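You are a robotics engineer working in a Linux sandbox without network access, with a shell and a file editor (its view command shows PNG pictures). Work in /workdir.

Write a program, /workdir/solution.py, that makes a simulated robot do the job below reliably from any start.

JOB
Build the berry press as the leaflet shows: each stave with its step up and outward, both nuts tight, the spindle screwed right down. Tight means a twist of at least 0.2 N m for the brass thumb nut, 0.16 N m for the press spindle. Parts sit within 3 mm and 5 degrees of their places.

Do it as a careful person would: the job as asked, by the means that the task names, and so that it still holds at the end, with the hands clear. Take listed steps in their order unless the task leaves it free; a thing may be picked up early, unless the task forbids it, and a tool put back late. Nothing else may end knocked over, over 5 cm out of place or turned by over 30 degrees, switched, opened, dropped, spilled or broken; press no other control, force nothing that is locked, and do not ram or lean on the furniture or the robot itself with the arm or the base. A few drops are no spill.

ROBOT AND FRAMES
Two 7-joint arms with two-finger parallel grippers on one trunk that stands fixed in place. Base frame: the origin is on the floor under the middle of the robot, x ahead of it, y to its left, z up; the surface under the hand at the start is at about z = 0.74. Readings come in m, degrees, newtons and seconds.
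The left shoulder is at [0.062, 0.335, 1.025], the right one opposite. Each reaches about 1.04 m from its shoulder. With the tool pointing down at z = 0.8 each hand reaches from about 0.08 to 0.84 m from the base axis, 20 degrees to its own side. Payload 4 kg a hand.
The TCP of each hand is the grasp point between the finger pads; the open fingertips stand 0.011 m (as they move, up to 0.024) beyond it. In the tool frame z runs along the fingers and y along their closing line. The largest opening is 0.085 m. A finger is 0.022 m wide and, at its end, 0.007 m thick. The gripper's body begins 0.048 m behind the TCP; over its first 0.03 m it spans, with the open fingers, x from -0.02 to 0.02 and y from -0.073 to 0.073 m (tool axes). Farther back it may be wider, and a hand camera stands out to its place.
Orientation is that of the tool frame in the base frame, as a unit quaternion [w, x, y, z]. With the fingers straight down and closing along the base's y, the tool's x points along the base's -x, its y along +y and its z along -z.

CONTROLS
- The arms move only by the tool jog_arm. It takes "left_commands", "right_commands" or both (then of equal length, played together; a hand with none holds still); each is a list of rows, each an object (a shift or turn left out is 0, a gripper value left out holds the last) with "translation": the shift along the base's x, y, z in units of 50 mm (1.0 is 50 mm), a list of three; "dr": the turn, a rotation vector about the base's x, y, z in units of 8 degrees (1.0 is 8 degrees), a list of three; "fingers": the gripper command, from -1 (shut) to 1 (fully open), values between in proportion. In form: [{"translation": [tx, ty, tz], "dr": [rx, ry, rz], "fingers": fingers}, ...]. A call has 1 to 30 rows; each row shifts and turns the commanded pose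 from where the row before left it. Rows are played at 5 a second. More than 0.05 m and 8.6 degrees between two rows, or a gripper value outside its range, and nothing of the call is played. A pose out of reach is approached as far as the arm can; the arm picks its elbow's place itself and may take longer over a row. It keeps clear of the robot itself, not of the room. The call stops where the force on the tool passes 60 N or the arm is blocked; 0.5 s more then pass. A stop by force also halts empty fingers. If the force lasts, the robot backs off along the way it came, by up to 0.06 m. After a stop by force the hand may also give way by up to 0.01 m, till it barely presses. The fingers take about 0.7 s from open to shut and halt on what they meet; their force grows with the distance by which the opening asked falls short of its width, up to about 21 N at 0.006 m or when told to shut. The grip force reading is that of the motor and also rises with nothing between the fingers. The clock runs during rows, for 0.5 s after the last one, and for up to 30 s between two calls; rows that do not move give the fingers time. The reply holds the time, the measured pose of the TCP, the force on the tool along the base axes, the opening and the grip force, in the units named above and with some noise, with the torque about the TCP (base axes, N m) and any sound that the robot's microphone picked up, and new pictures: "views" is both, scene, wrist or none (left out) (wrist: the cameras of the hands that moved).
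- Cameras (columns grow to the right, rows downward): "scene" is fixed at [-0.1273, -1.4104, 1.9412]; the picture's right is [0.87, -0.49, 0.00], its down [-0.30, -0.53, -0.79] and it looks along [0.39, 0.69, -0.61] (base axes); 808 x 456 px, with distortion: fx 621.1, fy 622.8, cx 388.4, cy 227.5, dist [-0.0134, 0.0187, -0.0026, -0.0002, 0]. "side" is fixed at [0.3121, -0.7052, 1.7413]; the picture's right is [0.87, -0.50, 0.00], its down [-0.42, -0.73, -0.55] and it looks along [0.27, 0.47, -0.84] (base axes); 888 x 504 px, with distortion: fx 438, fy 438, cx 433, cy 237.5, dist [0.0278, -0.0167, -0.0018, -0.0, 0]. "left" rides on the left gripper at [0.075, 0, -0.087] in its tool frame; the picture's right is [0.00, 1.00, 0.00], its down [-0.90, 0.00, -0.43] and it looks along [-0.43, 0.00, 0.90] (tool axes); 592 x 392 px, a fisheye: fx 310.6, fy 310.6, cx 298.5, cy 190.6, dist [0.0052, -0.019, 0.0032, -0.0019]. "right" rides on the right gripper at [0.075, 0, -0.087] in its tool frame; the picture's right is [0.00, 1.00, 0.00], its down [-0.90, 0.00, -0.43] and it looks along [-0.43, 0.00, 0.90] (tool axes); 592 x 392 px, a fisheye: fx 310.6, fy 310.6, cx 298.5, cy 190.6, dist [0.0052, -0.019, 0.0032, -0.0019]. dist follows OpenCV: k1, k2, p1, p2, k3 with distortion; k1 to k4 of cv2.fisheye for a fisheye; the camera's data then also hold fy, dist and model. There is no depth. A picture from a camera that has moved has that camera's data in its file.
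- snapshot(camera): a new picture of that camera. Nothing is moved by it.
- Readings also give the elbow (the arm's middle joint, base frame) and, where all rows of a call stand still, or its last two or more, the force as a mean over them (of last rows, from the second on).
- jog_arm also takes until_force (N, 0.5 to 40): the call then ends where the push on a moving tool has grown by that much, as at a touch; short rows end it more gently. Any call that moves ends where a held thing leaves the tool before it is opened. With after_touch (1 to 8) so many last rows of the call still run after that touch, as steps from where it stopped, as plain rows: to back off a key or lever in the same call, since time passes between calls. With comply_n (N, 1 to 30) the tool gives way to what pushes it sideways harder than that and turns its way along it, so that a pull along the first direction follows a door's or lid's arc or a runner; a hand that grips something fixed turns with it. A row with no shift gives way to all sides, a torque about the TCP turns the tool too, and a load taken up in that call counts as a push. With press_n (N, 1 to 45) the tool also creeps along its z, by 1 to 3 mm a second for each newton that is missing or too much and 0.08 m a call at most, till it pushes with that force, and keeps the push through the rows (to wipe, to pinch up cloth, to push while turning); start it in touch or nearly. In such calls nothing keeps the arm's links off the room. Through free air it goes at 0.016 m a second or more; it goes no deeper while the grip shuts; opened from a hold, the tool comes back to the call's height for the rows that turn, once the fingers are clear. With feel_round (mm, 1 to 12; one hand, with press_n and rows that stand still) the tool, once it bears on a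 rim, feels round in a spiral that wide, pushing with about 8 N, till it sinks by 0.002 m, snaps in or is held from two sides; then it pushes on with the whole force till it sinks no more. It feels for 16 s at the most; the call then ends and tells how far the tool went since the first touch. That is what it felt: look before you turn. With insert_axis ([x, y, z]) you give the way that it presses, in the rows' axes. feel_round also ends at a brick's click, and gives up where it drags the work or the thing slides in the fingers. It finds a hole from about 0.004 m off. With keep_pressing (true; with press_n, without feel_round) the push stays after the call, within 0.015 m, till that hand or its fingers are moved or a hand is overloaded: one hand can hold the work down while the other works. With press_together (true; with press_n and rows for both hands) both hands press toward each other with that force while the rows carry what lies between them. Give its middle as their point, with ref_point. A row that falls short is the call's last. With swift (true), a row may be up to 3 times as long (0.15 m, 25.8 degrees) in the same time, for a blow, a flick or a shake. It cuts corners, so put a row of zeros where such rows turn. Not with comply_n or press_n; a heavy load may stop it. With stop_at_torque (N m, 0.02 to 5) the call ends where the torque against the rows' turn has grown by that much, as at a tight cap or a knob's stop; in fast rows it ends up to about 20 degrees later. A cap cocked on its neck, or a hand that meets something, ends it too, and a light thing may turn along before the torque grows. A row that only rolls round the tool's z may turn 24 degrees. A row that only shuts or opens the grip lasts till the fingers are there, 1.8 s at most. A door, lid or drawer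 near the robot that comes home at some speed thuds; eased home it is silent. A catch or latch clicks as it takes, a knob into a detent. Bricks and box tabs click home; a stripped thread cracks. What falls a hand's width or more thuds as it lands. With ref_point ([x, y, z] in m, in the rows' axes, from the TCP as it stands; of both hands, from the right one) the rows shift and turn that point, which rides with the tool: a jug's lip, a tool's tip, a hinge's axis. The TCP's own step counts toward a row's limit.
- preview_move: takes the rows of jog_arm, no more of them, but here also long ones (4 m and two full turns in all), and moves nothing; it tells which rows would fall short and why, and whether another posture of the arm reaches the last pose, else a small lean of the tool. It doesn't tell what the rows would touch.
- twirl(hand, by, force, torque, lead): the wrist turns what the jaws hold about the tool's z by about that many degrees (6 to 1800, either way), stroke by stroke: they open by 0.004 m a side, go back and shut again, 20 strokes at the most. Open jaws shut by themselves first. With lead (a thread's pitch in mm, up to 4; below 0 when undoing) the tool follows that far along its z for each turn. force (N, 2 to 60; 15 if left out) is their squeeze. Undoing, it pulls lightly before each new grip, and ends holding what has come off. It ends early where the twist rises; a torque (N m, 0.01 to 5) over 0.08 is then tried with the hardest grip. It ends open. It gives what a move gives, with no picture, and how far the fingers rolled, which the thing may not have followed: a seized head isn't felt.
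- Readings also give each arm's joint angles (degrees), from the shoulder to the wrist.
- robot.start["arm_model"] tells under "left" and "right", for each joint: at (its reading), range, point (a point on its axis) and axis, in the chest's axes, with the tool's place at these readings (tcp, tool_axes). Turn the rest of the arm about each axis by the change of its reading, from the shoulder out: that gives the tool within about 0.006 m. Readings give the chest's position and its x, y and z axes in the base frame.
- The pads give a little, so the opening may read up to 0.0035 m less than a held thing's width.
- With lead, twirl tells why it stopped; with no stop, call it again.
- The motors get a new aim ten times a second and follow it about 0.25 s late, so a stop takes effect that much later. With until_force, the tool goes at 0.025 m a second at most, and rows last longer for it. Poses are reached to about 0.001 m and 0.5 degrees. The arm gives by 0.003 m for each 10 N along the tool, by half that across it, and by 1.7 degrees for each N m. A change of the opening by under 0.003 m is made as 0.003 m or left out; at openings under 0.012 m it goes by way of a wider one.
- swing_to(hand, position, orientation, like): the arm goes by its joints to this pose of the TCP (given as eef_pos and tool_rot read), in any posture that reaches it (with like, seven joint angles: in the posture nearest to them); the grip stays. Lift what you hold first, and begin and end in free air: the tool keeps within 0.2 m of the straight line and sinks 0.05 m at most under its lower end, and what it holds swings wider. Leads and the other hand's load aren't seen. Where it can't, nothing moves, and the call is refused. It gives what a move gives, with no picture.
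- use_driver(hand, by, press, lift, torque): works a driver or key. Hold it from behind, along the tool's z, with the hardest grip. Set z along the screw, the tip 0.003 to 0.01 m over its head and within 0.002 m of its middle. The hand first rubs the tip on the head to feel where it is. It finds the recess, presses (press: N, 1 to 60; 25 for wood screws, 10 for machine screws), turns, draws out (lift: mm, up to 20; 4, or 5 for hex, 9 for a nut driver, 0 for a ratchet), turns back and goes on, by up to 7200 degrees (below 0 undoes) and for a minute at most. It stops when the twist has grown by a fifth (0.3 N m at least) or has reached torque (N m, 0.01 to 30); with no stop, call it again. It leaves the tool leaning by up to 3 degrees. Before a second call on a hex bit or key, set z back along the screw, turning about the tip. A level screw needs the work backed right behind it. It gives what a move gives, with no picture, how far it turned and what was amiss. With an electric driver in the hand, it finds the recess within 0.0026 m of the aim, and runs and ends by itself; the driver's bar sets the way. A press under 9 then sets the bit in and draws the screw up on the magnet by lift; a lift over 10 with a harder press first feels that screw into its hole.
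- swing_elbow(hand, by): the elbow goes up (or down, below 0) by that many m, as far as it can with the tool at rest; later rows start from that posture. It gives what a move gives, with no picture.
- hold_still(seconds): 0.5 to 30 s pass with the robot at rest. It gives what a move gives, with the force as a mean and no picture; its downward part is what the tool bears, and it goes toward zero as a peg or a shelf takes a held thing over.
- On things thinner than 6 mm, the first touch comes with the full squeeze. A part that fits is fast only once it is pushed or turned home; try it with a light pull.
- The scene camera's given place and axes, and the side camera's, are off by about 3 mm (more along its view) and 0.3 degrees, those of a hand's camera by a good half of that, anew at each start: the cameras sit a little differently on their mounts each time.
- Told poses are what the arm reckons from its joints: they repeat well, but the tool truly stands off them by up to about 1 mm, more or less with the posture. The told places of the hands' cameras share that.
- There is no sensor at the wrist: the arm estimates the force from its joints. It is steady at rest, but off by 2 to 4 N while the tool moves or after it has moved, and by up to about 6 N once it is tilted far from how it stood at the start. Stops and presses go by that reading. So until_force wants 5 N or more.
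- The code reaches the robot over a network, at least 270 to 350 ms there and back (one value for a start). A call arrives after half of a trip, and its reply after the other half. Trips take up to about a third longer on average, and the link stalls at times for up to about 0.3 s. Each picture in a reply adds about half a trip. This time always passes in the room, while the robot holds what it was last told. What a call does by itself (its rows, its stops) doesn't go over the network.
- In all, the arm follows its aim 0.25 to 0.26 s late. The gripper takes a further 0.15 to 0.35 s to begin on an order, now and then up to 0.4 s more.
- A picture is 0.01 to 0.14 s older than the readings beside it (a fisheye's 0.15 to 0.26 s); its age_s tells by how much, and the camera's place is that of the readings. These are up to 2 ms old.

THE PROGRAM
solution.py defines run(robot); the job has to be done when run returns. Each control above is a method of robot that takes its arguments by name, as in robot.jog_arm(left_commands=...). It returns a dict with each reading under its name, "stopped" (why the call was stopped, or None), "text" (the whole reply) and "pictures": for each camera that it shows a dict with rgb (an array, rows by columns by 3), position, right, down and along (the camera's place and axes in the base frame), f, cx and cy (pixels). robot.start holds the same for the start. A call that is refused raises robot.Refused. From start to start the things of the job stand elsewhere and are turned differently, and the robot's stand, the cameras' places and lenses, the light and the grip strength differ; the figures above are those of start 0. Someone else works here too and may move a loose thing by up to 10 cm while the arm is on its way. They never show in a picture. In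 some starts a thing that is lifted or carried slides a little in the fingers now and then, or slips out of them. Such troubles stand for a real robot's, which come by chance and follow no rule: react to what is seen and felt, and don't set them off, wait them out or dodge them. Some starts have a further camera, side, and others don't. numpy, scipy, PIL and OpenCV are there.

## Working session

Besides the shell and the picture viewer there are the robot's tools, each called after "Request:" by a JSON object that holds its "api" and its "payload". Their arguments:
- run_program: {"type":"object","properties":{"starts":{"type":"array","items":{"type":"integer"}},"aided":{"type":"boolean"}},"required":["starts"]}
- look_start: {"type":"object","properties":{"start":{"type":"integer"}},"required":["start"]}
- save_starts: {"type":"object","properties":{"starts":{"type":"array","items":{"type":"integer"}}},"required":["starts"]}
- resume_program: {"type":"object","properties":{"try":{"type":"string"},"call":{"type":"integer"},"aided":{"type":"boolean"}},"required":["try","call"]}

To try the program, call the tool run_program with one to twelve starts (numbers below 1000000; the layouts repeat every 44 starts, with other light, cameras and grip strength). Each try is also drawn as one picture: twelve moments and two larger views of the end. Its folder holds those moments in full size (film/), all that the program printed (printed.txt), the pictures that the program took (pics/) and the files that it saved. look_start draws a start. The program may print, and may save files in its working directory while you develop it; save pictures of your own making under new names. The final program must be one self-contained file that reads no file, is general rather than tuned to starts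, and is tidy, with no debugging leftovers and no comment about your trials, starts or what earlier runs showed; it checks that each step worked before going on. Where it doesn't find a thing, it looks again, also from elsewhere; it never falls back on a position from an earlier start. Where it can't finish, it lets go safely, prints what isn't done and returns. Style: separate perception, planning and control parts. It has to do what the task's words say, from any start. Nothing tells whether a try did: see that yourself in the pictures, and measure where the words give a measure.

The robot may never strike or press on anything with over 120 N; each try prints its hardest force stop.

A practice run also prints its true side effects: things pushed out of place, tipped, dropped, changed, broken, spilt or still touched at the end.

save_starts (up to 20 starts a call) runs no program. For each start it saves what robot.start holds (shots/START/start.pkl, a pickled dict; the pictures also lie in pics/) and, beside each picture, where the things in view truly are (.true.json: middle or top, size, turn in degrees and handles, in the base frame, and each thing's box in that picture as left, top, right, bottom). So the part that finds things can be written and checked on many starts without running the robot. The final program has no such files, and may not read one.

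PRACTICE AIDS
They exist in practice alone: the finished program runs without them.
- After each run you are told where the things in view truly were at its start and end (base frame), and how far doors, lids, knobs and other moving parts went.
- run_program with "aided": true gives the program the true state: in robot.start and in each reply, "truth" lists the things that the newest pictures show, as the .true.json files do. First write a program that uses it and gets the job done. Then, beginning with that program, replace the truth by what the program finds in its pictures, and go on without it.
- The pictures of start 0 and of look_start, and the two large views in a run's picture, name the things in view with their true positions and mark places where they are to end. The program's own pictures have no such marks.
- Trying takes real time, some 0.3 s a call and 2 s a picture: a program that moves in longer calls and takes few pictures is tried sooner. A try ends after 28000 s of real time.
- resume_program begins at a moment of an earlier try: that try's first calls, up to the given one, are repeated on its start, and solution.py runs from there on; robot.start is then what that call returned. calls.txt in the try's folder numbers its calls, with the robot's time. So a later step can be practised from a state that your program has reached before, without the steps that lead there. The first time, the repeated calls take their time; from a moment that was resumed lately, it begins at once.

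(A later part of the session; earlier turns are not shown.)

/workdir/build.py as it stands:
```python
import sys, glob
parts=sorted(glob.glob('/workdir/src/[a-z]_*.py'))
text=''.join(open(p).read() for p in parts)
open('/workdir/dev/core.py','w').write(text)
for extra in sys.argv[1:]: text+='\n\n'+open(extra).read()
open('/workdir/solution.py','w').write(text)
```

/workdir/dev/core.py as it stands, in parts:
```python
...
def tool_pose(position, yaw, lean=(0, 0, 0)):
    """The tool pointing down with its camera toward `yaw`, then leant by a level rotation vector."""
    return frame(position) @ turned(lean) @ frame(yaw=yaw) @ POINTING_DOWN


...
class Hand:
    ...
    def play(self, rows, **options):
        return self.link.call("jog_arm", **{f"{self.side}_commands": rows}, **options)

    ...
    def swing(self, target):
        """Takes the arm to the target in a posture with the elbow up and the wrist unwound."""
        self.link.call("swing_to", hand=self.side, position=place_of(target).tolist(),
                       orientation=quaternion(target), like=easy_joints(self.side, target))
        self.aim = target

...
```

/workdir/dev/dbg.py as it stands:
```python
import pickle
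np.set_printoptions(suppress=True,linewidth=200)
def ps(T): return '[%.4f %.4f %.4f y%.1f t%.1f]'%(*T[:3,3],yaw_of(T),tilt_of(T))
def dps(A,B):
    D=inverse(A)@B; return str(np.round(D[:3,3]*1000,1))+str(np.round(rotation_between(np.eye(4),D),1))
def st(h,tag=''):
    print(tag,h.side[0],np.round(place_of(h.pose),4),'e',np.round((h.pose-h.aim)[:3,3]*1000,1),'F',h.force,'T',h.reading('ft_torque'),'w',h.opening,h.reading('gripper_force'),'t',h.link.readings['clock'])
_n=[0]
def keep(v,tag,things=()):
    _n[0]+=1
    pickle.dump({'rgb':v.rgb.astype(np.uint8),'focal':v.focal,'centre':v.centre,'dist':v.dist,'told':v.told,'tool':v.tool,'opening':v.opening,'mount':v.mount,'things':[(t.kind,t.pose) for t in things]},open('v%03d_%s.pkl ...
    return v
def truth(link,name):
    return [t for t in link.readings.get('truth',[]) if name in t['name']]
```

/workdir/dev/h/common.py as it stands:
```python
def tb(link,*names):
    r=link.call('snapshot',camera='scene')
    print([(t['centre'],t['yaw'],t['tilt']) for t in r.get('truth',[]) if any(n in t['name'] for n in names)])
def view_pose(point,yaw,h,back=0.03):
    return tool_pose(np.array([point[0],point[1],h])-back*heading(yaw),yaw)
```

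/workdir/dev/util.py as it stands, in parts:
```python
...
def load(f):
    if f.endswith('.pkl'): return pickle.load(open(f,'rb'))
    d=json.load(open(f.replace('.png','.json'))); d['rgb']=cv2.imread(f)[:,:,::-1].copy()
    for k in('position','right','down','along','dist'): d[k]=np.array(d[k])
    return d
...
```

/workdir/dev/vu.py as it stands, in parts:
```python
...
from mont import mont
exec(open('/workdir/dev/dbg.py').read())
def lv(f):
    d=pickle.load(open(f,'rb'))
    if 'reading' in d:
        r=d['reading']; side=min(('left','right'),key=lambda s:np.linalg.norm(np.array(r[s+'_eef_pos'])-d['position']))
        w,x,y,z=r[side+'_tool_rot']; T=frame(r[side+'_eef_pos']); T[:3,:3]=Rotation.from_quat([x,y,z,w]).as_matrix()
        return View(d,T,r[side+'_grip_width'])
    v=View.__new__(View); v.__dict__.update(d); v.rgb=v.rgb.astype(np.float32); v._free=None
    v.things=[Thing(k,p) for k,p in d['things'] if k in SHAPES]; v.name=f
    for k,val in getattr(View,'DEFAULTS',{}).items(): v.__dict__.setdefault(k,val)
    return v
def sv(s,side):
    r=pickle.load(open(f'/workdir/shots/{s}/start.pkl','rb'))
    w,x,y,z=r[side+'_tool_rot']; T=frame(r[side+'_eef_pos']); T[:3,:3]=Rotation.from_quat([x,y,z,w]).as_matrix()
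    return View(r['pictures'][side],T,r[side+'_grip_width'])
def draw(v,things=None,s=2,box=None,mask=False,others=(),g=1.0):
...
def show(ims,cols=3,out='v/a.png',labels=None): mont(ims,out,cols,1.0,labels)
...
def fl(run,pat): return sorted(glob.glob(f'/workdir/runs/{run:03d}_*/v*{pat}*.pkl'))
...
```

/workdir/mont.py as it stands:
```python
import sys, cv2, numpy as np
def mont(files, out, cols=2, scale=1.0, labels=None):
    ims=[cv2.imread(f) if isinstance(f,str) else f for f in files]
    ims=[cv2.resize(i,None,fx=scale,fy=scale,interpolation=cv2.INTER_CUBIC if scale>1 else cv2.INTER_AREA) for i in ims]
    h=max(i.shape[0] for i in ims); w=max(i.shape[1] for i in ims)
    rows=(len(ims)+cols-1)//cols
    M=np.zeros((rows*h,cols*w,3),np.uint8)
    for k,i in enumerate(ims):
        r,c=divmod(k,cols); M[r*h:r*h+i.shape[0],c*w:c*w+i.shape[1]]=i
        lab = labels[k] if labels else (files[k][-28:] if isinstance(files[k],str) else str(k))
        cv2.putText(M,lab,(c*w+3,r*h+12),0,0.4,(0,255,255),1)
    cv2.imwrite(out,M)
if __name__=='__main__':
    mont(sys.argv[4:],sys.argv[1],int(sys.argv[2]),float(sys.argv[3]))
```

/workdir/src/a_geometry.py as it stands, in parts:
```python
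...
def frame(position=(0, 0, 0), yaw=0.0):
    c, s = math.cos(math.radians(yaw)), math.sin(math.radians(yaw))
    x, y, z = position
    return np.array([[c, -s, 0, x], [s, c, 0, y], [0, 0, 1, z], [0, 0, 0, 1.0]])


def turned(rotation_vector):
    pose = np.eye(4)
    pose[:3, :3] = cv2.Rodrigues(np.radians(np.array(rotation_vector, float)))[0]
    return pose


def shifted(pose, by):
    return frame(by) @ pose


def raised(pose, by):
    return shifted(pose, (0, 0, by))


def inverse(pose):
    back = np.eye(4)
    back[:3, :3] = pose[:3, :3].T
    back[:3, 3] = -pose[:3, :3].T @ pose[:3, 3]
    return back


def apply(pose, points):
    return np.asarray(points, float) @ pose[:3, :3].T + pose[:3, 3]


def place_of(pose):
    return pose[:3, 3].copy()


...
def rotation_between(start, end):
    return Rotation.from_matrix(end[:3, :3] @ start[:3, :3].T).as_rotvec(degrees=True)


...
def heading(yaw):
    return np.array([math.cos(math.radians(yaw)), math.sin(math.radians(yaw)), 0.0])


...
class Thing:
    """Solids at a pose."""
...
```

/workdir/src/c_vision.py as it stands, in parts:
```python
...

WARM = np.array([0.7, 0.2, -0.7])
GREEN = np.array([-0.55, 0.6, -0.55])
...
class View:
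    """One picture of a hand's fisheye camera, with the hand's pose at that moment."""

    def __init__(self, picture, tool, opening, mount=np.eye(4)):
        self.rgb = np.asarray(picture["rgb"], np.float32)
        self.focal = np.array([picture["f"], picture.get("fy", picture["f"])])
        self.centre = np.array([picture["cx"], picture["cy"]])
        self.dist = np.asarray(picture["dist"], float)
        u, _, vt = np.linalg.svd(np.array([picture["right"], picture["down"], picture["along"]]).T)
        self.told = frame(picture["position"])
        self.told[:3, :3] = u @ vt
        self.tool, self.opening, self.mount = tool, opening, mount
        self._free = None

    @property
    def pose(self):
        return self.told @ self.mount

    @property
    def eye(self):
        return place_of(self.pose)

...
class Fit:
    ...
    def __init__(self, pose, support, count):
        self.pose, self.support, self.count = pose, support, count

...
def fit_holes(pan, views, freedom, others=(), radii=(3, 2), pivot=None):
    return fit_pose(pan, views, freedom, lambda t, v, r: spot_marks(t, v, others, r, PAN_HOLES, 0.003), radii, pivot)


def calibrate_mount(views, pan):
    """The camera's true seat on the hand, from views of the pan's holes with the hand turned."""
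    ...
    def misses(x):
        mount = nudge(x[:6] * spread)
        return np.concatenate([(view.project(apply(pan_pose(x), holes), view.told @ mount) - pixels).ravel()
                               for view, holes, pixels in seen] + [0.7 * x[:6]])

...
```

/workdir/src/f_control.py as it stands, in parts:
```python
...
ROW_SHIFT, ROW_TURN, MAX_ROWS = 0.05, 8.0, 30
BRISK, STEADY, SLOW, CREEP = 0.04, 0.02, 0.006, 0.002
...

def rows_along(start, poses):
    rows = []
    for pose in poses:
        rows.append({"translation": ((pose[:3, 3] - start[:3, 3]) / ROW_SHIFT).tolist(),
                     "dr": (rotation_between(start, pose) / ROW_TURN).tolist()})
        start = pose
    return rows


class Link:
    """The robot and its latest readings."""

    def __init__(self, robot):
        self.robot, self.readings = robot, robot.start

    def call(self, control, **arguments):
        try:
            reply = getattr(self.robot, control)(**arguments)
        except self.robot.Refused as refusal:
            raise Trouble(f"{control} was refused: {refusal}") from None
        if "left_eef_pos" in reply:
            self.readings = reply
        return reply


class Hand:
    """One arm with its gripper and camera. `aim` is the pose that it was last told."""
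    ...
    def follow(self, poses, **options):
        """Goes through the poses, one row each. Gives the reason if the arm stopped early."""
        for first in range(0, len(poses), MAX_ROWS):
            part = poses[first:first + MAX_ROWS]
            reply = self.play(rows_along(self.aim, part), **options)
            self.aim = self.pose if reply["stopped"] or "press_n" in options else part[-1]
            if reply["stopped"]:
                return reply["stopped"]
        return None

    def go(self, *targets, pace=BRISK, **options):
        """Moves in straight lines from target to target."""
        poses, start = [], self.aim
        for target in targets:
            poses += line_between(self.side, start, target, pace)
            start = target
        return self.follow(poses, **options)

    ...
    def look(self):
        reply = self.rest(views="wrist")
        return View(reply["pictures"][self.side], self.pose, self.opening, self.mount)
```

```bash
cd /workdir/dev && cat > t.py <<'EOF'
from vu import *
N=frame((0.075,0,-0.087)); a=math.atan2(0.43,0.90); 
N[:3,:3]=np.array([[0,1,0],[-math.cos(a),0,-math.sin(a)],[-math.sin(a),0,math.cos(a)]]).T
ims=[]
for s in range(8):
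    for side in ('left','right'):
        v=sv(s,side); print(s,side,dps(N,inverse(v.tool)@v.told),np.round((v.told-v.tool@N)[:3,3]*1000,1))
        if side=='right': ims.append(draw(v,[],s=5,box=(140,215,220,295)))
show(ims,4)
r=pickle.load(open('shots/5/start.pkl','rb')); print(r['right_tool_rot'],r['right_eef_pos'],r['pictures']['right']['position'],r['pictures']['right']['along'],r['right_joint angles'])
EOF
python3 t.py
```

```text
0 left [-0.9 -0.9 -0.3][ 0.   0.  -0.1] [-0.9 -0.9 -0.1]
0 right [-0.6 -1.1 -0.7][-0.  -0.  -0.1] [-1.3 -0.6  0.2]
1 left [ 0.8 -0.  -0.1][0.  0.  0.1] [-0.1  0.8  0.1]
1 right [1.2 0.9 0.2][ 0.1 -0.   0.1] [0.9 1.2 0.2]
2 left [-0.7 -0.7 -0.2][-0. -0. -0.] [-0.7 -0.7 -0.1]
2 right [-1.2 -1.2 -0.7][-0. -0.  0.] [-1.4 -1.2  0.2]
3 left [ 0.9 -1.  -0.5][-0.1 -0.1  0.1] [-1.1  0.9  0. ]
3 right [ 1.1 -1.  -0.7][-0.  -0.1  0.1] [-1.2  1.1  0.2]
4 left [ 0.6 -0.8 -0.6][ 0.1 -0.  -0.1] [-1.   0.6  0.2]
4 right [ 0.9 -1.  -0.8][ 0. -0.  0.] [-1.2  0.9  0.3]
5 left [ 0.1 -1.  -0.5][ 0.1 -0.  -0. ] [-1.1  0.1  0. ]
5 right [ 0.6 -1.  -0.7][ 0.  0. -0.] [-1.2  0.6  0.2]
6 left [ 0.5 -1.1 -0.6][ 0.1 -0.   0.1] [-1.2  0.5  0.1]
6 right [ 0.6 -0.6 -0.7][0.1 0.  0. ] [-0.8  0.6  0.4]
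7 left [ 0.5 -0.8 -0.4][ 0. -0.  0.] [-0.9  0.5  0. ]
7 right [ 0.6 -0.6 -0.6][-0.  -0.   0.1] [-0.8  0.6  0.3]
[0.0, 0.0, 1.0, 0.0] [0.4939, -0.2256, 0.9975] [ 0.4177 -0.225   1.0847] [ 0.4306  0.0001 -0.9026] [-22.8, 32.8, -59.2, 88.0, 28.7, 75.7, 140.5]
```

View /workdir/v/a.png

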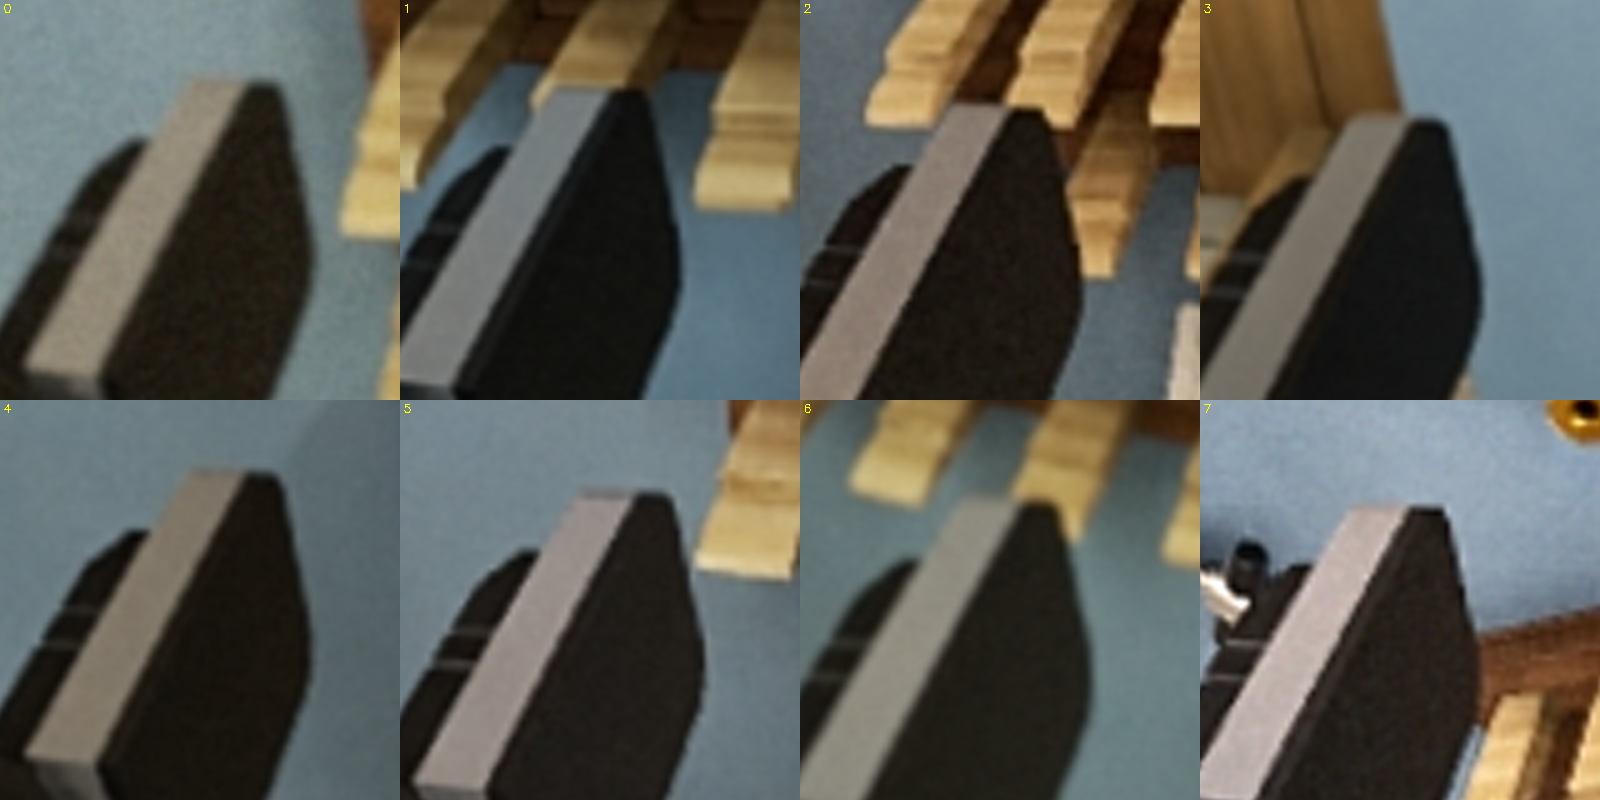

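```bash
cd /workdir
python3 - <<'EOF'
p='/workdir/src/c_vision.py'; s=open(p).read()
s=s.replace('''        u, _, vt = np.linalg.svd(np.array([picture["right"], picture["down"], picture["along"]]).T)
        self.told = frame(picture["position"])
        self.told[:3, :3] = u @ vt
        self.tool, self.opening, self.mount = tool, opening, mount
        self._free = None

    @property
    def pose(self):
        return self.told @ self.mount
''','''        u, _, vt = np.linalg.svd(np.array([picture["right"], picture["down"], picture["along"]]).T)
        self.tool = frame(tcp)
        self.tool[:3, :3] = u @ vt @ CAMERA[:3, :3].T
        self.opening, self.mount = opening, mount
        self._free = None

    @property
    def pose(self):
        return self.tool @ CAMERA @ self.mount
''')
s=s.replace("def __init__(self, picture, tool, opening, mount=np.eye(4)):","def __init__(self, picture, tcp, opening, mount=np.eye(4)):")
s=s.replace("view.told @ mount","view.tool @ CAMERA @ mount")
s=s.replace('''WARM = np''','''CAMERA = frame((0.075, 0, -0.087)) @ turned((0, -25.5, 0)) @ frame(yaw=90)
WARM = np''')
open(p,'w').write(s)
p='/workdir/src/f_control.py'; s=open(p).read()
s=s.replace("View(reply[\"pictures\"][self.side], self.pose,","View(reply[\"pictures\"][self.side], place_of(self.pose),")
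open(p,'w').write(s)
p='/workdir/dev/dbg.py'; s=open(p).read()
s=s.replace("'told':v.told,",""); open(p,'w').write(s)
p='/workdir/dev/vu.py'; s=open(p).read()
s=s.replace("View(d,T,","View(d,T[:3,3],").replace("View(r['pictures'][side],T,","View(r['pictures'][side],T[:3,3],")
s=s.replace("    v.things=[","    if 'told' in d: v.tool[:3,:3]=d['told'][:3,:3]@CAMERA[:3,:3].T\n    v.things=[")
open(p,'w').write(s)
EOF
cat > dev/h/p7.py <<'EOF'
def run(robot):
    link=Link(robot); L,R=Hand(link,'left'),Hand(link,'right')
    rng=np.random.default_rng(0); P=(0,0,0.1)
    R.go(tool_pose((0.5,0,1.05),0))
    res={k:[] for k in ('plain','spiral','int1','int2','int3','redo1','redo2','down_int','down_redo','down_spiral')}
    for n in range(10):
        T=tool_pose((0.5+rng.uniform(-.05,.05),rng.uniform(-.05,.05),1.0),rng.uniform(-100,100))
        side=shifted(raised(T,0.08),(*rng.uniform(-.04,.04,2),0))
        def e(T=T): return (apply(R.pose,P)-apply(T,P))*(1,1,0)
        def come(): R.go(side,raised(T,0.08),raised(T,0.01)); R.go(T,pace=SLOW)
        def down(k): R.go(raised(R.aim,-0.003),pace=CREEP,until_force=8); res[k].append(e())
        come(); res['plain'].append(e())
        for k in (1,2,3):
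            if np.linalg.norm(e())>0.0003: R.go(shifted(R.aim,-e()))
            res['int%d'%k].append(e())
        down('down_int')
        come()
        R.follow([shifted(T,r*heading(a)) for r,a in zip(np.linspace(0.004,0,12),np.arange(12)*90)]); res['spiral'].append(e()); down('down_spiral')
        come()
        for k in (1,2):
            A=shifted(R.aim,-e()); 
            if k==1 or np.linalg.norm(e())>0.0003: R.go(shifted(A,(0.004,0.004,0.006)),A,pace=SLOW)
            res['redo%d'%k].append(e())
        down('down_redo')
    for k,v in res.items(): v=np.array(v)[:,:2]*1000; print(k,'rms %.2f'%np.sqrt((v**2).mean()),'mean',np.round(v.mean(0),2),np.round(np.abs(v).max(1),1))
EOF
python3 build.py dev/dbg.py dev/h/common.py dev/h/p7.py; cd dev; cat > t.py <<'EOF'
from vu import *
print(np.round(CAMERA,4))
for run,pose in ((10,frame((0.5583,0.2960,0.74),175.5)),(12,frame((0.5085,0.0391,0.7681),-170.5))):
    vs=[lv(f) for f in fl(run,'cal')]
    for v in vs: v.mount=np.eye(4)
    m,p=calibrate_mount(vs,Thing('pan',pose)); print(dps(np.eye(4),m),ps(p))
    for v in vs:
        v.mount=m; f=fit_holes(Thing('pan',p),[v],(.003,.003,.003,0,0,2)); print('  ',dps(p,f.pose))
EOF
python3 t.py
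```

```text
[[ 0.     -0.9026 -0.4305  0.075 ]
 [ 1.      0.      0.      0.    ]
 [ 0.     -0.4305  0.9026 -0.087 ]
 [ 0.      0.      0.      1.    ]]
[-0.6  0.2 -2.6][-0. -0. -0.] [0.5594 0.2958 0.7400 y175.5 t0.0]
   [ 0.  0. -0.][ 0.  0. -0.]
   [-0.  -0.1 -0.1][0. 0. 0.]
   [-0.   0.1 -0. ][0. 0. 0.]
[-0.6  0.4 -2.1][-0. -0. -0.] [0.5096 0.0384 0.7681 y-170.5 t0.0]
   [ 0.  -0.   0.1][ 0.  0. -0.]
   [-0.  -0.  -0.2][ 0.  0. -0.]
   [ 0.   0.1 -0.1][0. 0. 0.]
```

Request:
{"api": "resume_program", "payload": {"try": "012_start5", "call": 92}}

```text
start 5: the program ran to its end; ended at 438 s after 143 calls; force stops 0; side effects: none; picture: runs/015_start5/film.png
truly, at the start (base frame, m): press base middle [0.576, 0.033, 0.836], turned -92.0 degrees; juice pan middle [0.543, 0.297, 0.755], turned -95.0 degrees; basket stave middle [0.564, -0.144, 0.792], turned -96.0 degrees; basket stave middle [0.559, -0.186, 0.792], turned -96.0 degrees; basket stave middle [0.555, -0.228, 0.792], turned -96.0 degrees; basket stave middle [0.55, -0.269, 0.792], turned -96.0 degrees; basket stave middle [0.546, -0.311, 0.792], turned -96.0 degrees; basket stave middle [0.616, -0.15, 0.792], turned -96.0 degrees; basket stave middle [0.611, -0.192, 0.792], turned -96.0 degrees; basket stave middle [0.607, -0.233, 0.792], turned -96.0 degrees; basket stave middle [0.602, -0.275, 0.792], turned -96.0 degrees; basket stave middle [0.597, -0.317, 0.792], turned -96.0 degrees; green hoop middle [0.598, 0.473, 0.748], turned 63.0 degrees; press stamp middle [0.378, 0.372, 0.788], turned -66.0 degrees; press post middle [0.424, 0.212, 0.802], turned -5.0 degrees; press post middle [0.414, 0.455, 0.802], turned 87.0 degrees
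truly, at the end (base frame, m): press base middle [0.51, 0.037, 0.836], turned -81.0 degrees; juice pan middle [0.494, 0.036, 0.783], turned -80.0 degrees; basket stave middle [0.564, -0.144, 0.792], turned -96.0 degrees; basket stave middle [0.559, -0.186, 0.792], turned -96.0 degrees; basket stave middle [0.555, -0.228, 0.792], turned -96.0 degrees; basket stave middle [0.55, -0.269, 0.792], turned -96.0 degrees; basket stave middle [0.546, -0.311, 0.792], turned -96.0 degrees; basket stave middle [0.616, -0.15, 0.792], turned -96.0 degrees; basket stave middle [0.611, -0.192, 0.792], turned -96.0 degrees; basket stave middle [0.607, -0.233, 0.792], turned -96.0 degrees; basket stave middle [0.602, -0.275, 0.792], turned -96.0 degrees; basket stave middle [0.597, -0.317, 0.792], turned -96.0 degrees; green hoop middle [0.598, 0.473, 0.748], turned 63.0 degrees; press stamp middle [0.378, 0.372, 0.788], turned -66.0 degrees; press post middle [0.424, 0.212, 0.802], turned -5.0 degrees; press post middle [0.414, 0.455, 0.802], turned 87.0 degrees
plain rms 1.44 mean [-0.21  1.27] [1.  1.7 1.2 0.5 0.8 0.7 2.1 2.5 3.2 2.8]
spiral rms 1.69 mean [-0.2   1.71] [0.7 1.3 1.6 0.7 1.2 1.3 2.6 2.9 3.8 3.2]
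int1 rms 0.34 mean [0.05 0.21] [0.3 0.5 0.4 0.6 0.6 0.3 0.3 0.5 0.1 0. ]
int2 rms 0.37 mean [ 0.32 -0.08] [0.6 0.5 0.4 0.8 0.5 0.3 0.3 0.8 0.1 0. ]
int3 rms 0.38 mean [-0.1   0.01] [0.1 0.2 0.2 0.2 0.7 0.3 0.7 1.  0.1 0. ]
redo1 rms 0.42 mean [ 0.26 -0.13] [0.8 0.3 0.4 0.5 0.3 1.3 0.2 0.1 0.3 0.4]
redo2 rms 0.37 mean [-0.18  0.15] [0.6 0.2 0.6 0.6 0.2 0.6 0.2 0.1 1.  0.3]
down_int rms 0.34 mean [-0.18  0.13] [0.4 0.1 0.3 0.2 0.6 0.3 0.5 0.5 0.5 0.5]
down_redo rms 0.40 mean [-0.12  0.04] [0.6 0.4 0.5 0.  0.3 0.6 0.3 0.9 0.9 0.5]
down_spiral rms 1.64 mean [-0.16  1.65] [0.4 1.5 1.3 0.9 1.2 0.8 2.6 3.  3.8 3.3]
```

```bash
cd /workdir && cat > dev/h/p7.py <<'EOF'
def run(robot):
    link=Link(robot); L,R=Hand(link,'left'),Hand(link,'right')
    T=tool_pose((0.5,0,1.05),0)
    def row(d): return {'translation':list(np.array(d)/0.05)}
    for name,rows,opt in (('plain',[row((0,0,-0.001))],{}),('until',[row((0,0,-0.001))],{'until_force':20}),('until_in',[row((0,0.0005,-0.001))],{'until_force':20}),('torque',[{'dr':[0,0,0.1]}],{'stop_at_torque':2}),('comply',[row((0,0,-0.001))],{'comply_n':15}),('fing',[{'fingers':0}],{})):
        R.swing(T); p0=place_of(R.pose)
        for n in range(12):
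            if name!='until_in': R.play([row((0,0.0005,0))])
            r=R.play(rows,**opt)
        print(name,np.round((place_of(R.pose)-place_of(T))*1000,1),np.round((p0-place_of(T))*1000,1),r['stopped'])
    print(r['text'][-600:])
EOF
python3 build.py dev/dbg.py dev/h/common.py dev/h/p7.py
```

```text
(no output)
```

Request:
{"api": "resume_program", "payload": {"try": "012_start5", "call": 92}}

```text
start 5: the program ran to its end; ended at 344 s after 138 calls; force stops 0; side effects: none; picture: runs/016_start5/film.png
truly, at the start (base frame, m): press base middle [0.576, 0.033, 0.836], turned -92.0 degrees; juice pan middle [0.543, 0.297, 0.755], turned -95.0 degrees; basket stave middle [0.564, -0.144, 0.792], turned -96.0 degrees; basket stave middle [0.559, -0.186, 0.792], turned -96.0 degrees; basket stave middle [0.555, -0.228, 0.792], turned -96.0 degrees; basket stave middle [0.55, -0.269, 0.792], turned -96.0 degrees; basket stave middle [0.546, -0.311, 0.792], turned -96.0 degrees; basket stave middle [0.616, -0.15, 0.792], turned -96.0 degrees; basket stave middle [0.611, -0.192, 0.792], turned -96.0 degrees; basket stave middle [0.607, -0.233, 0.792], turned -96.0 degrees; basket stave middle [0.602, -0.275, 0.792], turned -96.0 degrees; basket stave middle [0.597, -0.317, 0.792], turned -96.0 degrees; green hoop middle [0.598, 0.473, 0.748], turned 63.0 degrees; press stamp middle [0.378, 0.372, 0.788], turned -66.0 degrees; press post middle [0.424, 0.212, 0.802], turned -5.0 degrees; press post middle [0.414, 0.455, 0.802], turned 87.0 degrees
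truly, at the end (base frame, m): press base middle [0.51, 0.037, 0.836], turned -81.0 degrees; juice pan middle [0.494, 0.036, 0.783], turned -80.0 degrees; basket stave middle [0.564, -0.144, 0.792], turned -96.0 degrees; basket stave middle [0.559, -0.186, 0.792], turned -96.0 degrees; basket stave middle [0.555, -0.228, 0.792], turned -96.0 degrees; basket stave middle [0.55, -0.269, 0.792], turned -96.0 degrees; basket stave middle [0.546, -0.311, 0.792], turned -96.0 degrees; basket stave middle [0.616, -0.15, 0.792], turned -96.0 degrees; basket stave middle [0.611, -0.192, 0.792], turned -96.0 degrees; basket stave middle [0.607, -0.233, 0.792], turned -96.0 degrees; basket stave middle [0.602, -0.275, 0.792], turned -96.0 degrees; basket stave middle [0.597, -0.317, 0.792], turned -96.0 degrees; green hoop middle [0.598, 0.473, 0.748], turned 63.0 degrees; press stamp middle [0.378, 0.372, 0.788], turned -66.0 degrees; press post middle [0.424, 0.212, 0.802], turned -5.0 degrees; press post middle [0.414, 0.455, 0.802], turned 87.0 degrees
plain [  0.1   6.8 -12.2] [-0.2 -0.3  0.6] None
until [ -0.1   5.8 -12.4] [0.1 0.1 0.4] None
until_in [  0.3   5.8 -11.9] [ 0.  -0.4 -0.3] None
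torque [-0.2  6.5 -0.2] [ 0.2  0.4 -0.3] None
comply [ -0.3   6.  -12. ] [0.  0.4 0.6] None
fing [0.  6.1 0.1] [-0.4  0.5  0.2] None
oint angles: [-10.6, -5.1, 14.8, 110.4, 1.2, 74.9, -5.4]
left_elbow: [0.024, 0.3289, 1.4442]
right_eef_pos: [0.5, 0.0061, 1.0501]
right_tool_rot: [0.001, 1.0, 0.0, -0.001]
right_wrist_force: [1.0, 0.1, 0.7]
right_mean force: [1.07, 0.02, 0.66]
right_ft_torque: [-0.12, 0.21, -0.04]
right_grip_width: 0.0425
right_gripper_force: 0.2
right_joint angles: [36.8, 34.9, -0.8, 57.0, 0.5, 88.2, -37.6]
right_elbow: [0.256, -0.1902, 1.3699]
right joints allow a turn about the tool's z of: [150.0, -240.0]
chest position: [0.0001, -0.0, 1.0249]
chest axes: [[1.0, 0.0, 0.0], [0.0, 1.0, 0.0], [0.0, 0.0, 1.0]]
```

```bash
cd /workdir && cat > dev/h/p7.py <<'EOF'
def run(robot):
    link=Link(robot); L,R=Hand(link,'left'),Hand(link,'right')
    T=tool_pose((0.5,0,1.05),0)
    def row(d): return {'translation':list(np.array(d)/0.05)}
    def err(tag): print(tag,np.round((place_of(R.pose)-place_of(R.aim))*1000,1),np.round(rotation_between(R.aim,R.pose),1))
    R.swing(T); err('swing')
    R.play([row((0,0.00002,0))]*30);R.play([row((0,0.00002,0))]*30);R.play([row((0,0.00002,0))]*30);R.play([row((0,0.00002,0))]*30);R.play([row((0,0.00002,0))]*30); err('3mm by .02')
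    R.swing(T)
    R.play([row((0,0.0002,0))]*30); err('6mm by .2')
    R.swing(T); rng=np.random.default_rng(0)
    for n in range(8):
        for k in range(3):
            r=R.go(tool_pose((0.5+rng.uniform(-.05,.05),rng.uniform(-.05,.05),1.0+rng.uniform(0,0.08)),rng.uniform(-100,100)))
            if r: print(r)
        R.go(T); err('back')
    for n in range(12):
        R.go(shifted(R.aim,(*rng.uniform(-.001,.001,2),0)))
        r=R.go(raised(R.aim,-0.003),pace=CREEP,until_force=8); R.go(raised(T,0.02),T); err('until %s'%r)
EOF
python3 build.py dev/dbg.py dev/h/common.py dev/h/p7.py
```

```text
(no output)
```

Request:
{"api": "resume_program", "payload": {"try": "012_start5", "call": 92}}

```text
start 5: the program ran to its end; ended at 361 s after 77 calls; force stops 0; side effects: none; picture: runs/017_start5/film.png
truly, at the start (base frame, m): press base middle [0.576, 0.033, 0.836], turned -92.0 degrees; juice pan middle [0.543, 0.297, 0.755], turned -95.0 degrees; basket stave middle [0.564, -0.144, 0.792], turned -96.0 degrees; basket stave middle [0.559, -0.186, 0.792], turned -96.0 degrees; basket stave middle [0.555, -0.228, 0.792], turned -96.0 degrees; basket stave middle [0.55, -0.269, 0.792], turned -96.0 degrees; basket stave middle [0.546, -0.311, 0.792], turned -96.0 degrees; basket stave middle [0.616, -0.15, 0.792], turned -96.0 degrees; basket stave middle [0.611, -0.192, 0.792], turned -96.0 degrees; basket stave middle [0.607, -0.233, 0.792], turned -96.0 degrees; basket stave middle [0.602, -0.275, 0.792], turned -96.0 degrees; basket stave middle [0.597, -0.317, 0.792], turned -96.0 degrees; green hoop middle [0.598, 0.473, 0.748], turned 63.0 degrees; press stamp middle [0.378, 0.372, 0.788], turned -66.0 degrees; press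 post middle [0.424, 0.212, 0.802], turned -5.0 degrees; press post middle [0.414, 0.455, 0.802], turned 87.0 degrees
truly, at the end (base frame, m): press base middle [0.51, 0.037, 0.836], turned -81.0 degrees; juice pan middle [0.494, 0.036, 0.783], turned -80.0 degrees; basket stave middle [0.564, -0.144, 0.792], turned -96.0 degrees; basket stave middle [0.559, -0.186, 0.792], turned -96.0 degrees; basket stave middle [0.555, -0.228, 0.792], turned -96.0 degrees; basket stave middle [0.55, -0.269, 0.792], turned -96.0 degrees; basket stave middle [0.546, -0.311, 0.792], turned -96.0 degrees; basket stave middle [0.616, -0.15, 0.792], turned -96.0 degrees; basket stave middle [0.611, -0.192, 0.792], turned -96.0 degrees; basket stave middle [0.607, -0.233, 0.792], turned -96.0 degrees; basket stave middle [0.602, -0.275, 0.792], turned -96.0 degrees; basket stave middle [0.597, -0.317, 0.792], turned -96.0 degrees; green hoop middle [0.598, 0.473, 0.748], turned 63.0 degrees; press stamp middle [0.378, 0.372, 0.788], turned -66.0 degrees; press post middle [0.424, 0.212, 0.802], turned -5.0 degrees; press post middle [0.414, 0.455, 0.802], turned 87.0 degrees
swing [0.2 0.3 0.7] [-0.2  0.   0.3]
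3mm by .02 [0.2 0.  0.5] [-0.2  0.   0.3]
6mm by .2 [0.3 5.6 0.1] [-0.2  0.   0.3]
back [ 2.2  0.1 -0.8] [-0.1  0.   0.2]
back [ 2.5  1.1 -1.1] [-0.1  0.1 -0.1]
back [3.6 0.  0. ] [0.1 0.1 0.1]
back [3.2 0.9 0.2] [-0.1 -0.2 -0.3]
back [3.6 0.4 0.6] [-0.1 -0.1  0.3]
back [2.6 0.8 0.7] [0.1 0.3 0.2]
back [2.1 0.3 2.2] [ 0.1  0.1 -0.3]
back [1.5 0.3 1.3] [ 0.3 -0.1  0.2]
until None [1.7 0.3 1.3] [ 0.3 -0.1  0.3]
until None [1.2 0.7 2. ] [ 0.3 -0.2  0.3]
until None [1.4 0.6 1.4] [ 0.3 -0.1  0.3]
until None [1.7 0.5 1.7] [ 0.3 -0.1  0.3]
until None [1.9 0.9 2.1] [ 0.3 -0.2  0.3]
until None [1.3 0.3 1.7] [ 0.3 -0.1  0.3]
until None [1.3 0.3 1.2] [ 0.3 -0.1  0.3]
until None [1.8 0.7 2.1] [ 0.3 -0.2  0.3]
until None [1.6 0.7 1.2] [ 0.3 -0.1  0.3]
until None [1.5 0.8 1.5] [ 0.3 -0.1  0.3]
until None [1.4 0.8 2. ] [ 0.3 -0.2  0.3]
until None [1.5 0.4 1.5] [ 0.3 -0.1  0.3]
```

```bash
cd /workdir && python3 - <<'EOF'
p='/workdir/src/f_control.py'; s=open(p).read()
old=s[s.index("def rows_along"):s.index("class Link")]
new='''def rows_along(start, poses):
    """Rows through the poses and the pose where they end. The robot reads three decimals,
    so each row makes up for the rounding of the one before."""
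    rows, now = [], start
    for pose in poses:
        shift = np.round((pose[:3, 3] - now[:3, 3]) / ROW_SHIFT, 3)
        turn = np.round(rotation_between(now, pose) / ROW_TURN, 3)
        rows.append({"translation": shift.tolist(), "dr": turn.tolist()})
        now = frame(now[:3, 3] + shift * ROW_SHIFT) @ turned(turn * ROW_TURN) @ frame(-now[:3, 3]) @ now
    return rows, now


'''
s=s.replace(old,new)
old=s[s.index("            part = poses[first"):s.index("            if reply[\"stopped\"]:\n                return")]
new='''            rows, end = rows_along(self.aim, poses[first:first + MAX_ROWS])
            reply = self.play(rows, **options)
            self.aim = self.pose if reply["stopped"] or "press_n" in options else end
'''
s=s.replace(old,new)
open(p,'w').write(s)
EOF
sed -i 's/for n in range(12):/for n in range(0):/' dev/h/p7.py; python3 build.py dev/dbg.py dev/h/common.py dev/h/p7.py
```

```text
(no output)
```

Request:
{"api": "resume_program", "payload": {"try": "012_start5", "call": 92}}

```text
start 5: the program ran to its end; ended at 318 s after 41 calls; force stops 0; side effects: none; picture: runs/018_start5/film.png
truly, at the start (base frame, m): press base middle [0.576, 0.033, 0.836], turned -92.0 degrees; juice pan middle [0.543, 0.297, 0.755], turned -95.0 degrees; basket stave middle [0.564, -0.144, 0.792], turned -96.0 degrees; basket stave middle [0.559, -0.186, 0.792], turned -96.0 degrees; basket stave middle [0.555, -0.228, 0.792], turned -96.0 degrees; basket stave middle [0.55, -0.269, 0.792], turned -96.0 degrees; basket stave middle [0.546, -0.311, 0.792], turned -96.0 degrees; basket stave middle [0.616, -0.15, 0.792], turned -96.0 degrees; basket stave middle [0.611, -0.192, 0.792], turned -96.0 degrees; basket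 stave middle [0.607, -0.233, 0.792], turned -96.0 degrees; basket stave middle [0.602, -0.275, 0.792], turned -96.0 degrees; basket stave middle [0.597, -0.317, 0.792], turned -96.0 degrees; green hoop middle [0.598, 0.473, 0.748], turned 63.0 degrees; press stamp middle [0.378, 0.372, 0.788], turned -66.0 degrees; press post middle [0.424, 0.212, 0.802], turned -5.0 degrees; press post middle [0.414, 0.455, 0.802], turned 87.0 degrees
truly, at the end (base frame, m): press base middle [0.51, 0.037, 0.836], turned -81.0 degrees; juice pan middle [0.494, 0.036, 0.783], turned -80.0 degrees; basket stave middle [0.564, -0.144, 0.792], turned -96.0 degrees; basket stave middle [0.559, -0.186, 0.792], turned -96.0 degrees; basket stave middle [0.555, -0.228, 0.792], turned -96.0 degrees; basket stave middle [0.55, -0.269, 0.792], turned -96.0 degrees; basket stave middle [0.546, -0.311, 0.792], turned -96.0 degrees; basket stave middle [0.616, -0.15, 0.792], turned -96.0 degrees; basket stave middle [0.611, -0.192, 0.792], turned -96.0 degrees; basket stave middle [0.607, -0.233, 0.792], turned -96.0 degrees; basket stave middle [0.602, -0.275, 0.792], turned -96.0 degrees; basket stave middle [0.597, -0.317, 0.792], turned -96.0 degrees; green hoop middle [0.598, 0.473, 0.748], turned 63.0 degrees; press stamp middle [0.378, 0.372, 0.788], turned -66.0 degrees; press post middle [0.424, 0.212, 0.802], turned -5.0 degrees; press post middle [0.414, 0.455, 0.802], turned 87.0 degrees
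swing [0.2 0.3 0.7] [-0.2  0.   0.3]
3mm by .02 [0.2 0.  0.5] [-0.2  0.   0.3]
6mm by .2 [0.3 5.6 0.1] [-0.2  0.   0.3]
back [-0.7 -2.2  0.1] [-0.3 -0.   0.1]
back [-0.1 -2.4  1.1] [ 0.1 -0.  -0.1]
back [-0.5 -2.3  0.1] [-0.1  0.2  0.1]
back [-0.7 -2.7  0.4] [ 0.1 -0.1 -0.1]
back [-0.  -2.3  0.3] [ 0.1 -0.1 -0.2]
back [-0.6 -2.2 -0.9] [-0.2 -0.  -0.2]
back [-0.3 -1.8 -1.2] [ 0.2  0.  -0. ]
back [-0.6 -1.5 -1.4] [-0.   0.3 -0. ]
```

```bash
cd /workdir && cat > dev/h/p7.py <<'EOF'
def run(robot):
    link=Link(robot); L,R=Hand(link,'left'),Hand(link,'right')
    T=tool_pose((0.5,0,1.05),0)
    def err(tag): print(tag,np.round((place_of(R.pose)-place_of(T))*1000,1),np.round(rotation_between(T,R.pose),1))
    for a,b,n in ((0.204,0.2,2),(0.2004,0.2,6),(0.8,0.8,4),(0.8004,0.8,6)):
        R.swing(T)
        for k in range(n): R.play([{'translation':[0,a,0]},{'translation':[0,-b,0]}]*15)
        err('%s %s expect %.1f'%(a,b,(a-b)*15*n*50))
    R.swing(T)
    for k in range(4):
        R.play([{'translation':[0,0.5,0],'dr':[0,0,1]}]*6); R.play([{'translation':[0,-0.5,0],'dr':[0,0,-1]}]*6); err('turn')
    R.swing(T)
    for k in range(4):
        R.play([{'translation':[0,0.9,0]}]*4); R.play([{'translation':[0,-0.3,0]}]*12); err('fast-slow')
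    R.swing(T)
    for k in range(4):
        R.play([{'dr':[0,0,1]}]*12); R.play([{'dr':[0,0,-1]}]*12); err('roll')
EOF
python3 build.py dev/dbg.py dev/h/common.py dev/h/p7.py
```

```text
(no output)
```

Request:
{"api": "resume_program", "payload": {"try": "012_start5", "call": 92}}

```text
start 5: the program ran to its end; ended at 396 s after 49 calls; force stops 0; side effects: none; picture: runs/019_start5/film.png
truly, at the start (base frame, m): press base middle [0.576, 0.033, 0.836], turned -92.0 degrees; juice pan middle [0.543, 0.297, 0.755], turned -95.0 degrees; basket stave middle [0.564, -0.144, 0.792], turned -96.0 degrees; basket stave middle [0.559, -0.186, 0.792], turned -96.0 degrees; basket stave middle [0.555, -0.228, 0.792], turned -96.0 degrees; basket stave middle [0.55, -0.269, 0.792], turned -96.0 degrees; basket stave middle [0.546, -0.311, 0.792], turned -96.0 degrees; basket stave middle [0.616, -0.15, 0.792], turned -96.0 degrees; basket stave middle [0.611, -0.192, 0.792], turned -96.0 degrees; basket stave middle [0.607, -0.233, 0.792], turned -96.0 degrees; basket stave middle [0.602, -0.275, 0.792], turned -96.0 degrees; basket stave middle [0.597, -0.317, 0.792], turned -96.0 degrees; green hoop middle [0.598, 0.473, 0.748], turned 63.0 degrees; press stamp middle [0.378, 0.372, 0.788], turned -66.0 degrees; press post middle [0.424, 0.212, 0.802], turned -5.0 degrees; press post middle [0.414, 0.455, 0.802], turned 87.0 degrees
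truly, at the end (base frame, m): press base middle [0.51, 0.037, 0.836], turned -81.0 degrees; juice pan middle [0.494, 0.036, 0.783], turned -80.0 degrees; basket stave middle [0.564, -0.144, 0.792], turned -96.0 degrees; basket stave middle [0.559, -0.186, 0.792], turned -96.0 degrees; basket stave middle [0.555, -0.228, 0.792], turned -96.0 degrees; basket stave middle [0.55, -0.269, 0.792], turned -96.0 degrees; basket stave middle [0.546, -0.311, 0.792], turned -96.0 degrees; basket stave middle [0.616, -0.15, 0.792], turned -96.0 degrees; basket stave middle [0.611, -0.192, 0.792], turned -96.0 degrees; basket stave middle [0.607, -0.233, 0.792], turned -96.0 degrees; basket stave middle [0.602, -0.275, 0.792], turned -96.0 degrees; basket stave middle [0.597, -0.317, 0.792], turned -96.0 degrees; green hoop middle [0.598, 0.473, 0.748], turned 63.0 degrees; press stamp middle [0.378, 0.372, 0.788], turned -66.0 degrees; press post middle [0.424, 0.212, 0.802], turned -5.0 degrees; press post middle [0.414, 0.455, 0.802], turned 87.0 degrees
0.204 0.2 expect 6.0 [-0.7  6.4 -0.1] [-0.2  0.1  0.3]
0.2004 0.2 expect 1.8 [ 0.2 -0.2 -0.5] [-0.2  0.1  0.3]
0.8 0.8 expect 0.0 [-0.2 -0.4 -0.2] [ 0.1 -0.1  0.1]
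0.8004 0.8 expect 1.8 [-0.3 -0.3 -0.5] [0.1 0.  0.2]
turn [-0.1 -0.7 -0.1] [ 0.2  0.1 -0.2]
turn [-0.4 -0.3 -0.3] [ 0.2 -0.1  0.1]
turn [-0.1 -0.6  0. ] [0.2 0.1 0. ]
turn [-0.2 -0.9  0.5] [ 0.3  0.1 -0.2]
fast-slow [  0.  -26.   -0.2] [0.3 0.1 0. ]
fast-slow [ -1.  -25.7   0. ] [0.3 0.  0. ]
fast-slow [ -0.8 -25.7  -0.2] [ 0.  -0.1  0. ]
fast-slow [ -0.4 -25.1   0.5] [ 0.1 -0.1  0. ]
roll [0.1 0.2 0.5] [-0.1 -0.1 -0.1]
roll [-0.2  0.3 -0.1] [0.1 0.2 0. ]
roll [ 0.  -0.2  0. ] [0.2 0.2 0. ]
roll [ 0.5 -0.2 -0.2] [ 0.1  0.2 -0.1]
```

```bash
cd /workdir/dev && cat > t.py <<'EOF'
from vu import *
rows=[]
for s in range(32):
    T={}
    for f in glob.glob(f'shots/{s}/pics/*.true.json'):
        for t in json.load(open(f))['things']: T[(t['name'],tuple(t['centre']))]=t
    g=lambda n:[t for (k,_),t in T.items() if n in k]
    dl=lambda t:math.hypot(t['centre'][0]-.06,t['centre'][1]-.33); dr=lambda t:math.hypot(t['centre'][0]-.06,t['centre'][1]+.33)
    b=g('base')[0]
    print(s,'base',b['centre'][:2],b['yaw'],'pan',[(t['centre'][:2],round(dl(t),2)) for t in g('pan')],'hoop',[round(dl(t),2) for t in g('hoop')],'stamp',[round(dl(t),2) for t in g('stamp')],'post',[(round(dl(t),2),round(dr(t),2)) for t in g('post')],'st',round(max(map(dr,g('stave'))),2))
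EOF
python3 t.py
```

```text
0 base [0.694, -0.103] -90.0 pan [([0.614, 0.151], 0.58)] hoop [0.83] stamp [0.47] post [(0.55, 0.49), (0.4, 0.71)] st 0.61
1 base [0.6, 0.015] -91.0 pan [([0.574, 0.225], 0.52)] hoop [0.5] stamp [0.37] post [(0.29, 0.79), (0.36, 0.6)] st 0.56
2 base [0.616, 0.005] -95.0 pan [([0.658, 0.254], 0.6)] hoop [0.65] stamp [0.39] post [(0.42, 0.91), (0.56, 0.97)] st 0.58
3 base [0.681, -0.037] -89.0 pan [([0.691, 0.207], 0.64)] hoop [0.68] stamp [0.44] post [(0.44, 0.81), (0.53, 0.71)] st 0.71
4 base [0.571, -0.156] -6.0 pan [([0.595, 0.104], 0.58)] hoop [0.47] stamp [0.41] post [(0.32, 0.62), (0.34, 0.69)] st 0.6
5 base [0.576, 0.033] -92.0 pan [([0.543, 0.297], 0.48)] hoop [0.56] stamp [0.32] post [(0.38, 0.65), (0.38, 0.86)] st 0.58
6 base [0.601, -0.04] -85.0 pan [([0.619, 0.194], 0.58)] hoop [0.37] stamp [0.33] post [(0.41, 0.67), (0.54, 0.86)] st 0.58
7 base [0.701, -0.073] -94.0 pan [([0.632, 0.181], 0.59)] hoop [0.72] stamp [0.55] post [(0.47, 0.88), (0.5, 0.83)] st 0.76
8 base [0.598, -0.088] -92.0 pan [([0.624, 0.125], 0.6)] hoop [0.69] stamp [0.43] post [(0.72, 0.85), (0.6, 0.86)] st 0.6
9 base [0.611, -0.021] -83.0 pan [([0.62, 0.231], 0.57)] hoop [0.63] stamp [0.35] post [(0.38, 0.84), (0.43, 0.49)] st 0.6
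10 base [0.685, -0.007] -80.0 pan [([0.655, 0.214], 0.61)] hoop [0.81] stamp [0.44] post [(0.47, 0.81), (0.68, 0.95)] st 0.62
11 base [0.667, -0.07] -2.0 pan [([0.646, 0.168], 0.61)] hoop [0.81] stamp [0.45] post [(0.53, 0.5), (0.5, 0.89)] st 0.7
12 base [0.646, 0.033] -99.0 pan [([0.699, 0.262], 0.64)] hoop [0.79] stamp [0.49] post [(0.38, 0.81), (0.51, 0.89)] st 0.67
13 base [0.639, -0.035] -93.0 pan [([0.568, 0.211], 0.52)] hoop [0.66] stamp [0.38] post [(0.44, 0.87), (0.47, 0.57)] st 0.63
14 base [0.594, 0.005] -98.0 pan [([0.582, 0.231], 0.53)] hoop [0.6] stamp [0.31] post [(0.4, 0.71), (0.45, 0.84)] st 0.62
15 base [0.631, 0.006] -168.0 pan [([0.691, 0.245], 0.64)] hoop [0.72] stamp [0.47] post [(0.41, 0.72), (0.46, 0.87)] st 0.68
16 base [0.572, -0.043] 95.0 pan [([0.576, 0.188], 0.54)] hoop [0.68] stamp [0.35] post [(0.34, 0.7), (0.47, 0.88)] st 0.61
17 base [0.591, -0.096] 90.0 pan [([0.633, 0.149], 0.6)] hoop [0.65] stamp [0.4] post [(0.61, 0.33), (0.41, 0.77)] st 0.59
18 base [0.637, 0.005] -79.0 pan [([0.622, 0.228], 0.57)] hoop [0.77] stamp [0.44] post [(0.41, 0.77), (0.48, 0.84)] st 0.63
19 base [0.656, -0.017] -89.0 pan [([0.67, 0.219], 0.62)] hoop [0.53] stamp [0.38] post [(0.46, 0.63), (0.42, 0.86)] st 0.69
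20 base [0.657, -0.047] -91.0 pan [([0.696, 0.168], 0.66)] hoop [0.51] stamp [0.51] post [(0.8, 0.83), (0.4, 0.72)] st 0.64
21 base [0.592, -0.104] -92.0 pan [([0.474, 0.114], 0.47)] hoop [0.59] stamp [0.38] post [(0.4, 0.45), (0.5, 0.46)] st 0.58
22 base [0.729, -0.16] 84.0 pan [([0.664, 0.118], 0.64)] hoop [0.74] stamp [0.5] post [(0.62, 0.63), (0.51, 0.63)] st 0.73
23 base [0.538, 0.042] -92.0 pan [([0.538, 0.284], 0.48)] hoop [0.41] stamp [0.25] post [(0.34, 0.64), (0.54, 0.91)] st 0.52
24 base [0.564, -0.161] 5.0 pan [([0.612, 0.088], 0.6)] hoop [0.66] stamp [0.47] post [(0.43, 0.74), (0.33, 0.65)] st 0.66
25 base [0.629, -0.157] -84.0 pan [([0.617, 0.069], 0.62)] hoop [0.57] stamp [0.46] post [(0.41, 0.66), (0.62, 0.46)] st 0.66
26 base [0.66, -0.013] -100.0 pan [([0.635, 0.255], 0.58)] hoop [0.78] stamp [0.42] post [(0.43, 0.9), (0.49, 0.85)] st 0.64
27 base [0.7, -0.124] 93.0 pan [([0.675, 0.122], 0.65)] hoop [0.74] stamp [0.43] post [(0.49, 0.56), (0.48, 0.85)] st 0.71
28 base [0.56, 0.053] -79.0 pan [([0.556, 0.304], 0.5)] hoop [0.48] stamp [0.3] post [(0.59, 1.0), (0.38, 0.69)] st 0.6
29 base [0.645, -0.038] -104.0 pan [([0.582, 0.222], 0.53)] hoop [0.58] stamp [0.41] post [(0.44, 0.81), (0.44, 0.89)] st 0.65
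30 base [0.682, -0.121] -110.0 pan [([0.663, 0.122], 0.64)] hoop [0.41] stamp [0.61] post [(0.47, 0.69), (0.43, 0.73)] st 0.7
31 base [0.566, 0.01] -89.0 pan [([0.405, 0.399], 0.35)] hoop [0.61] stamp [0.44] post [(0.51, 0.75), (0.39, 0.58)] st 0.56
```

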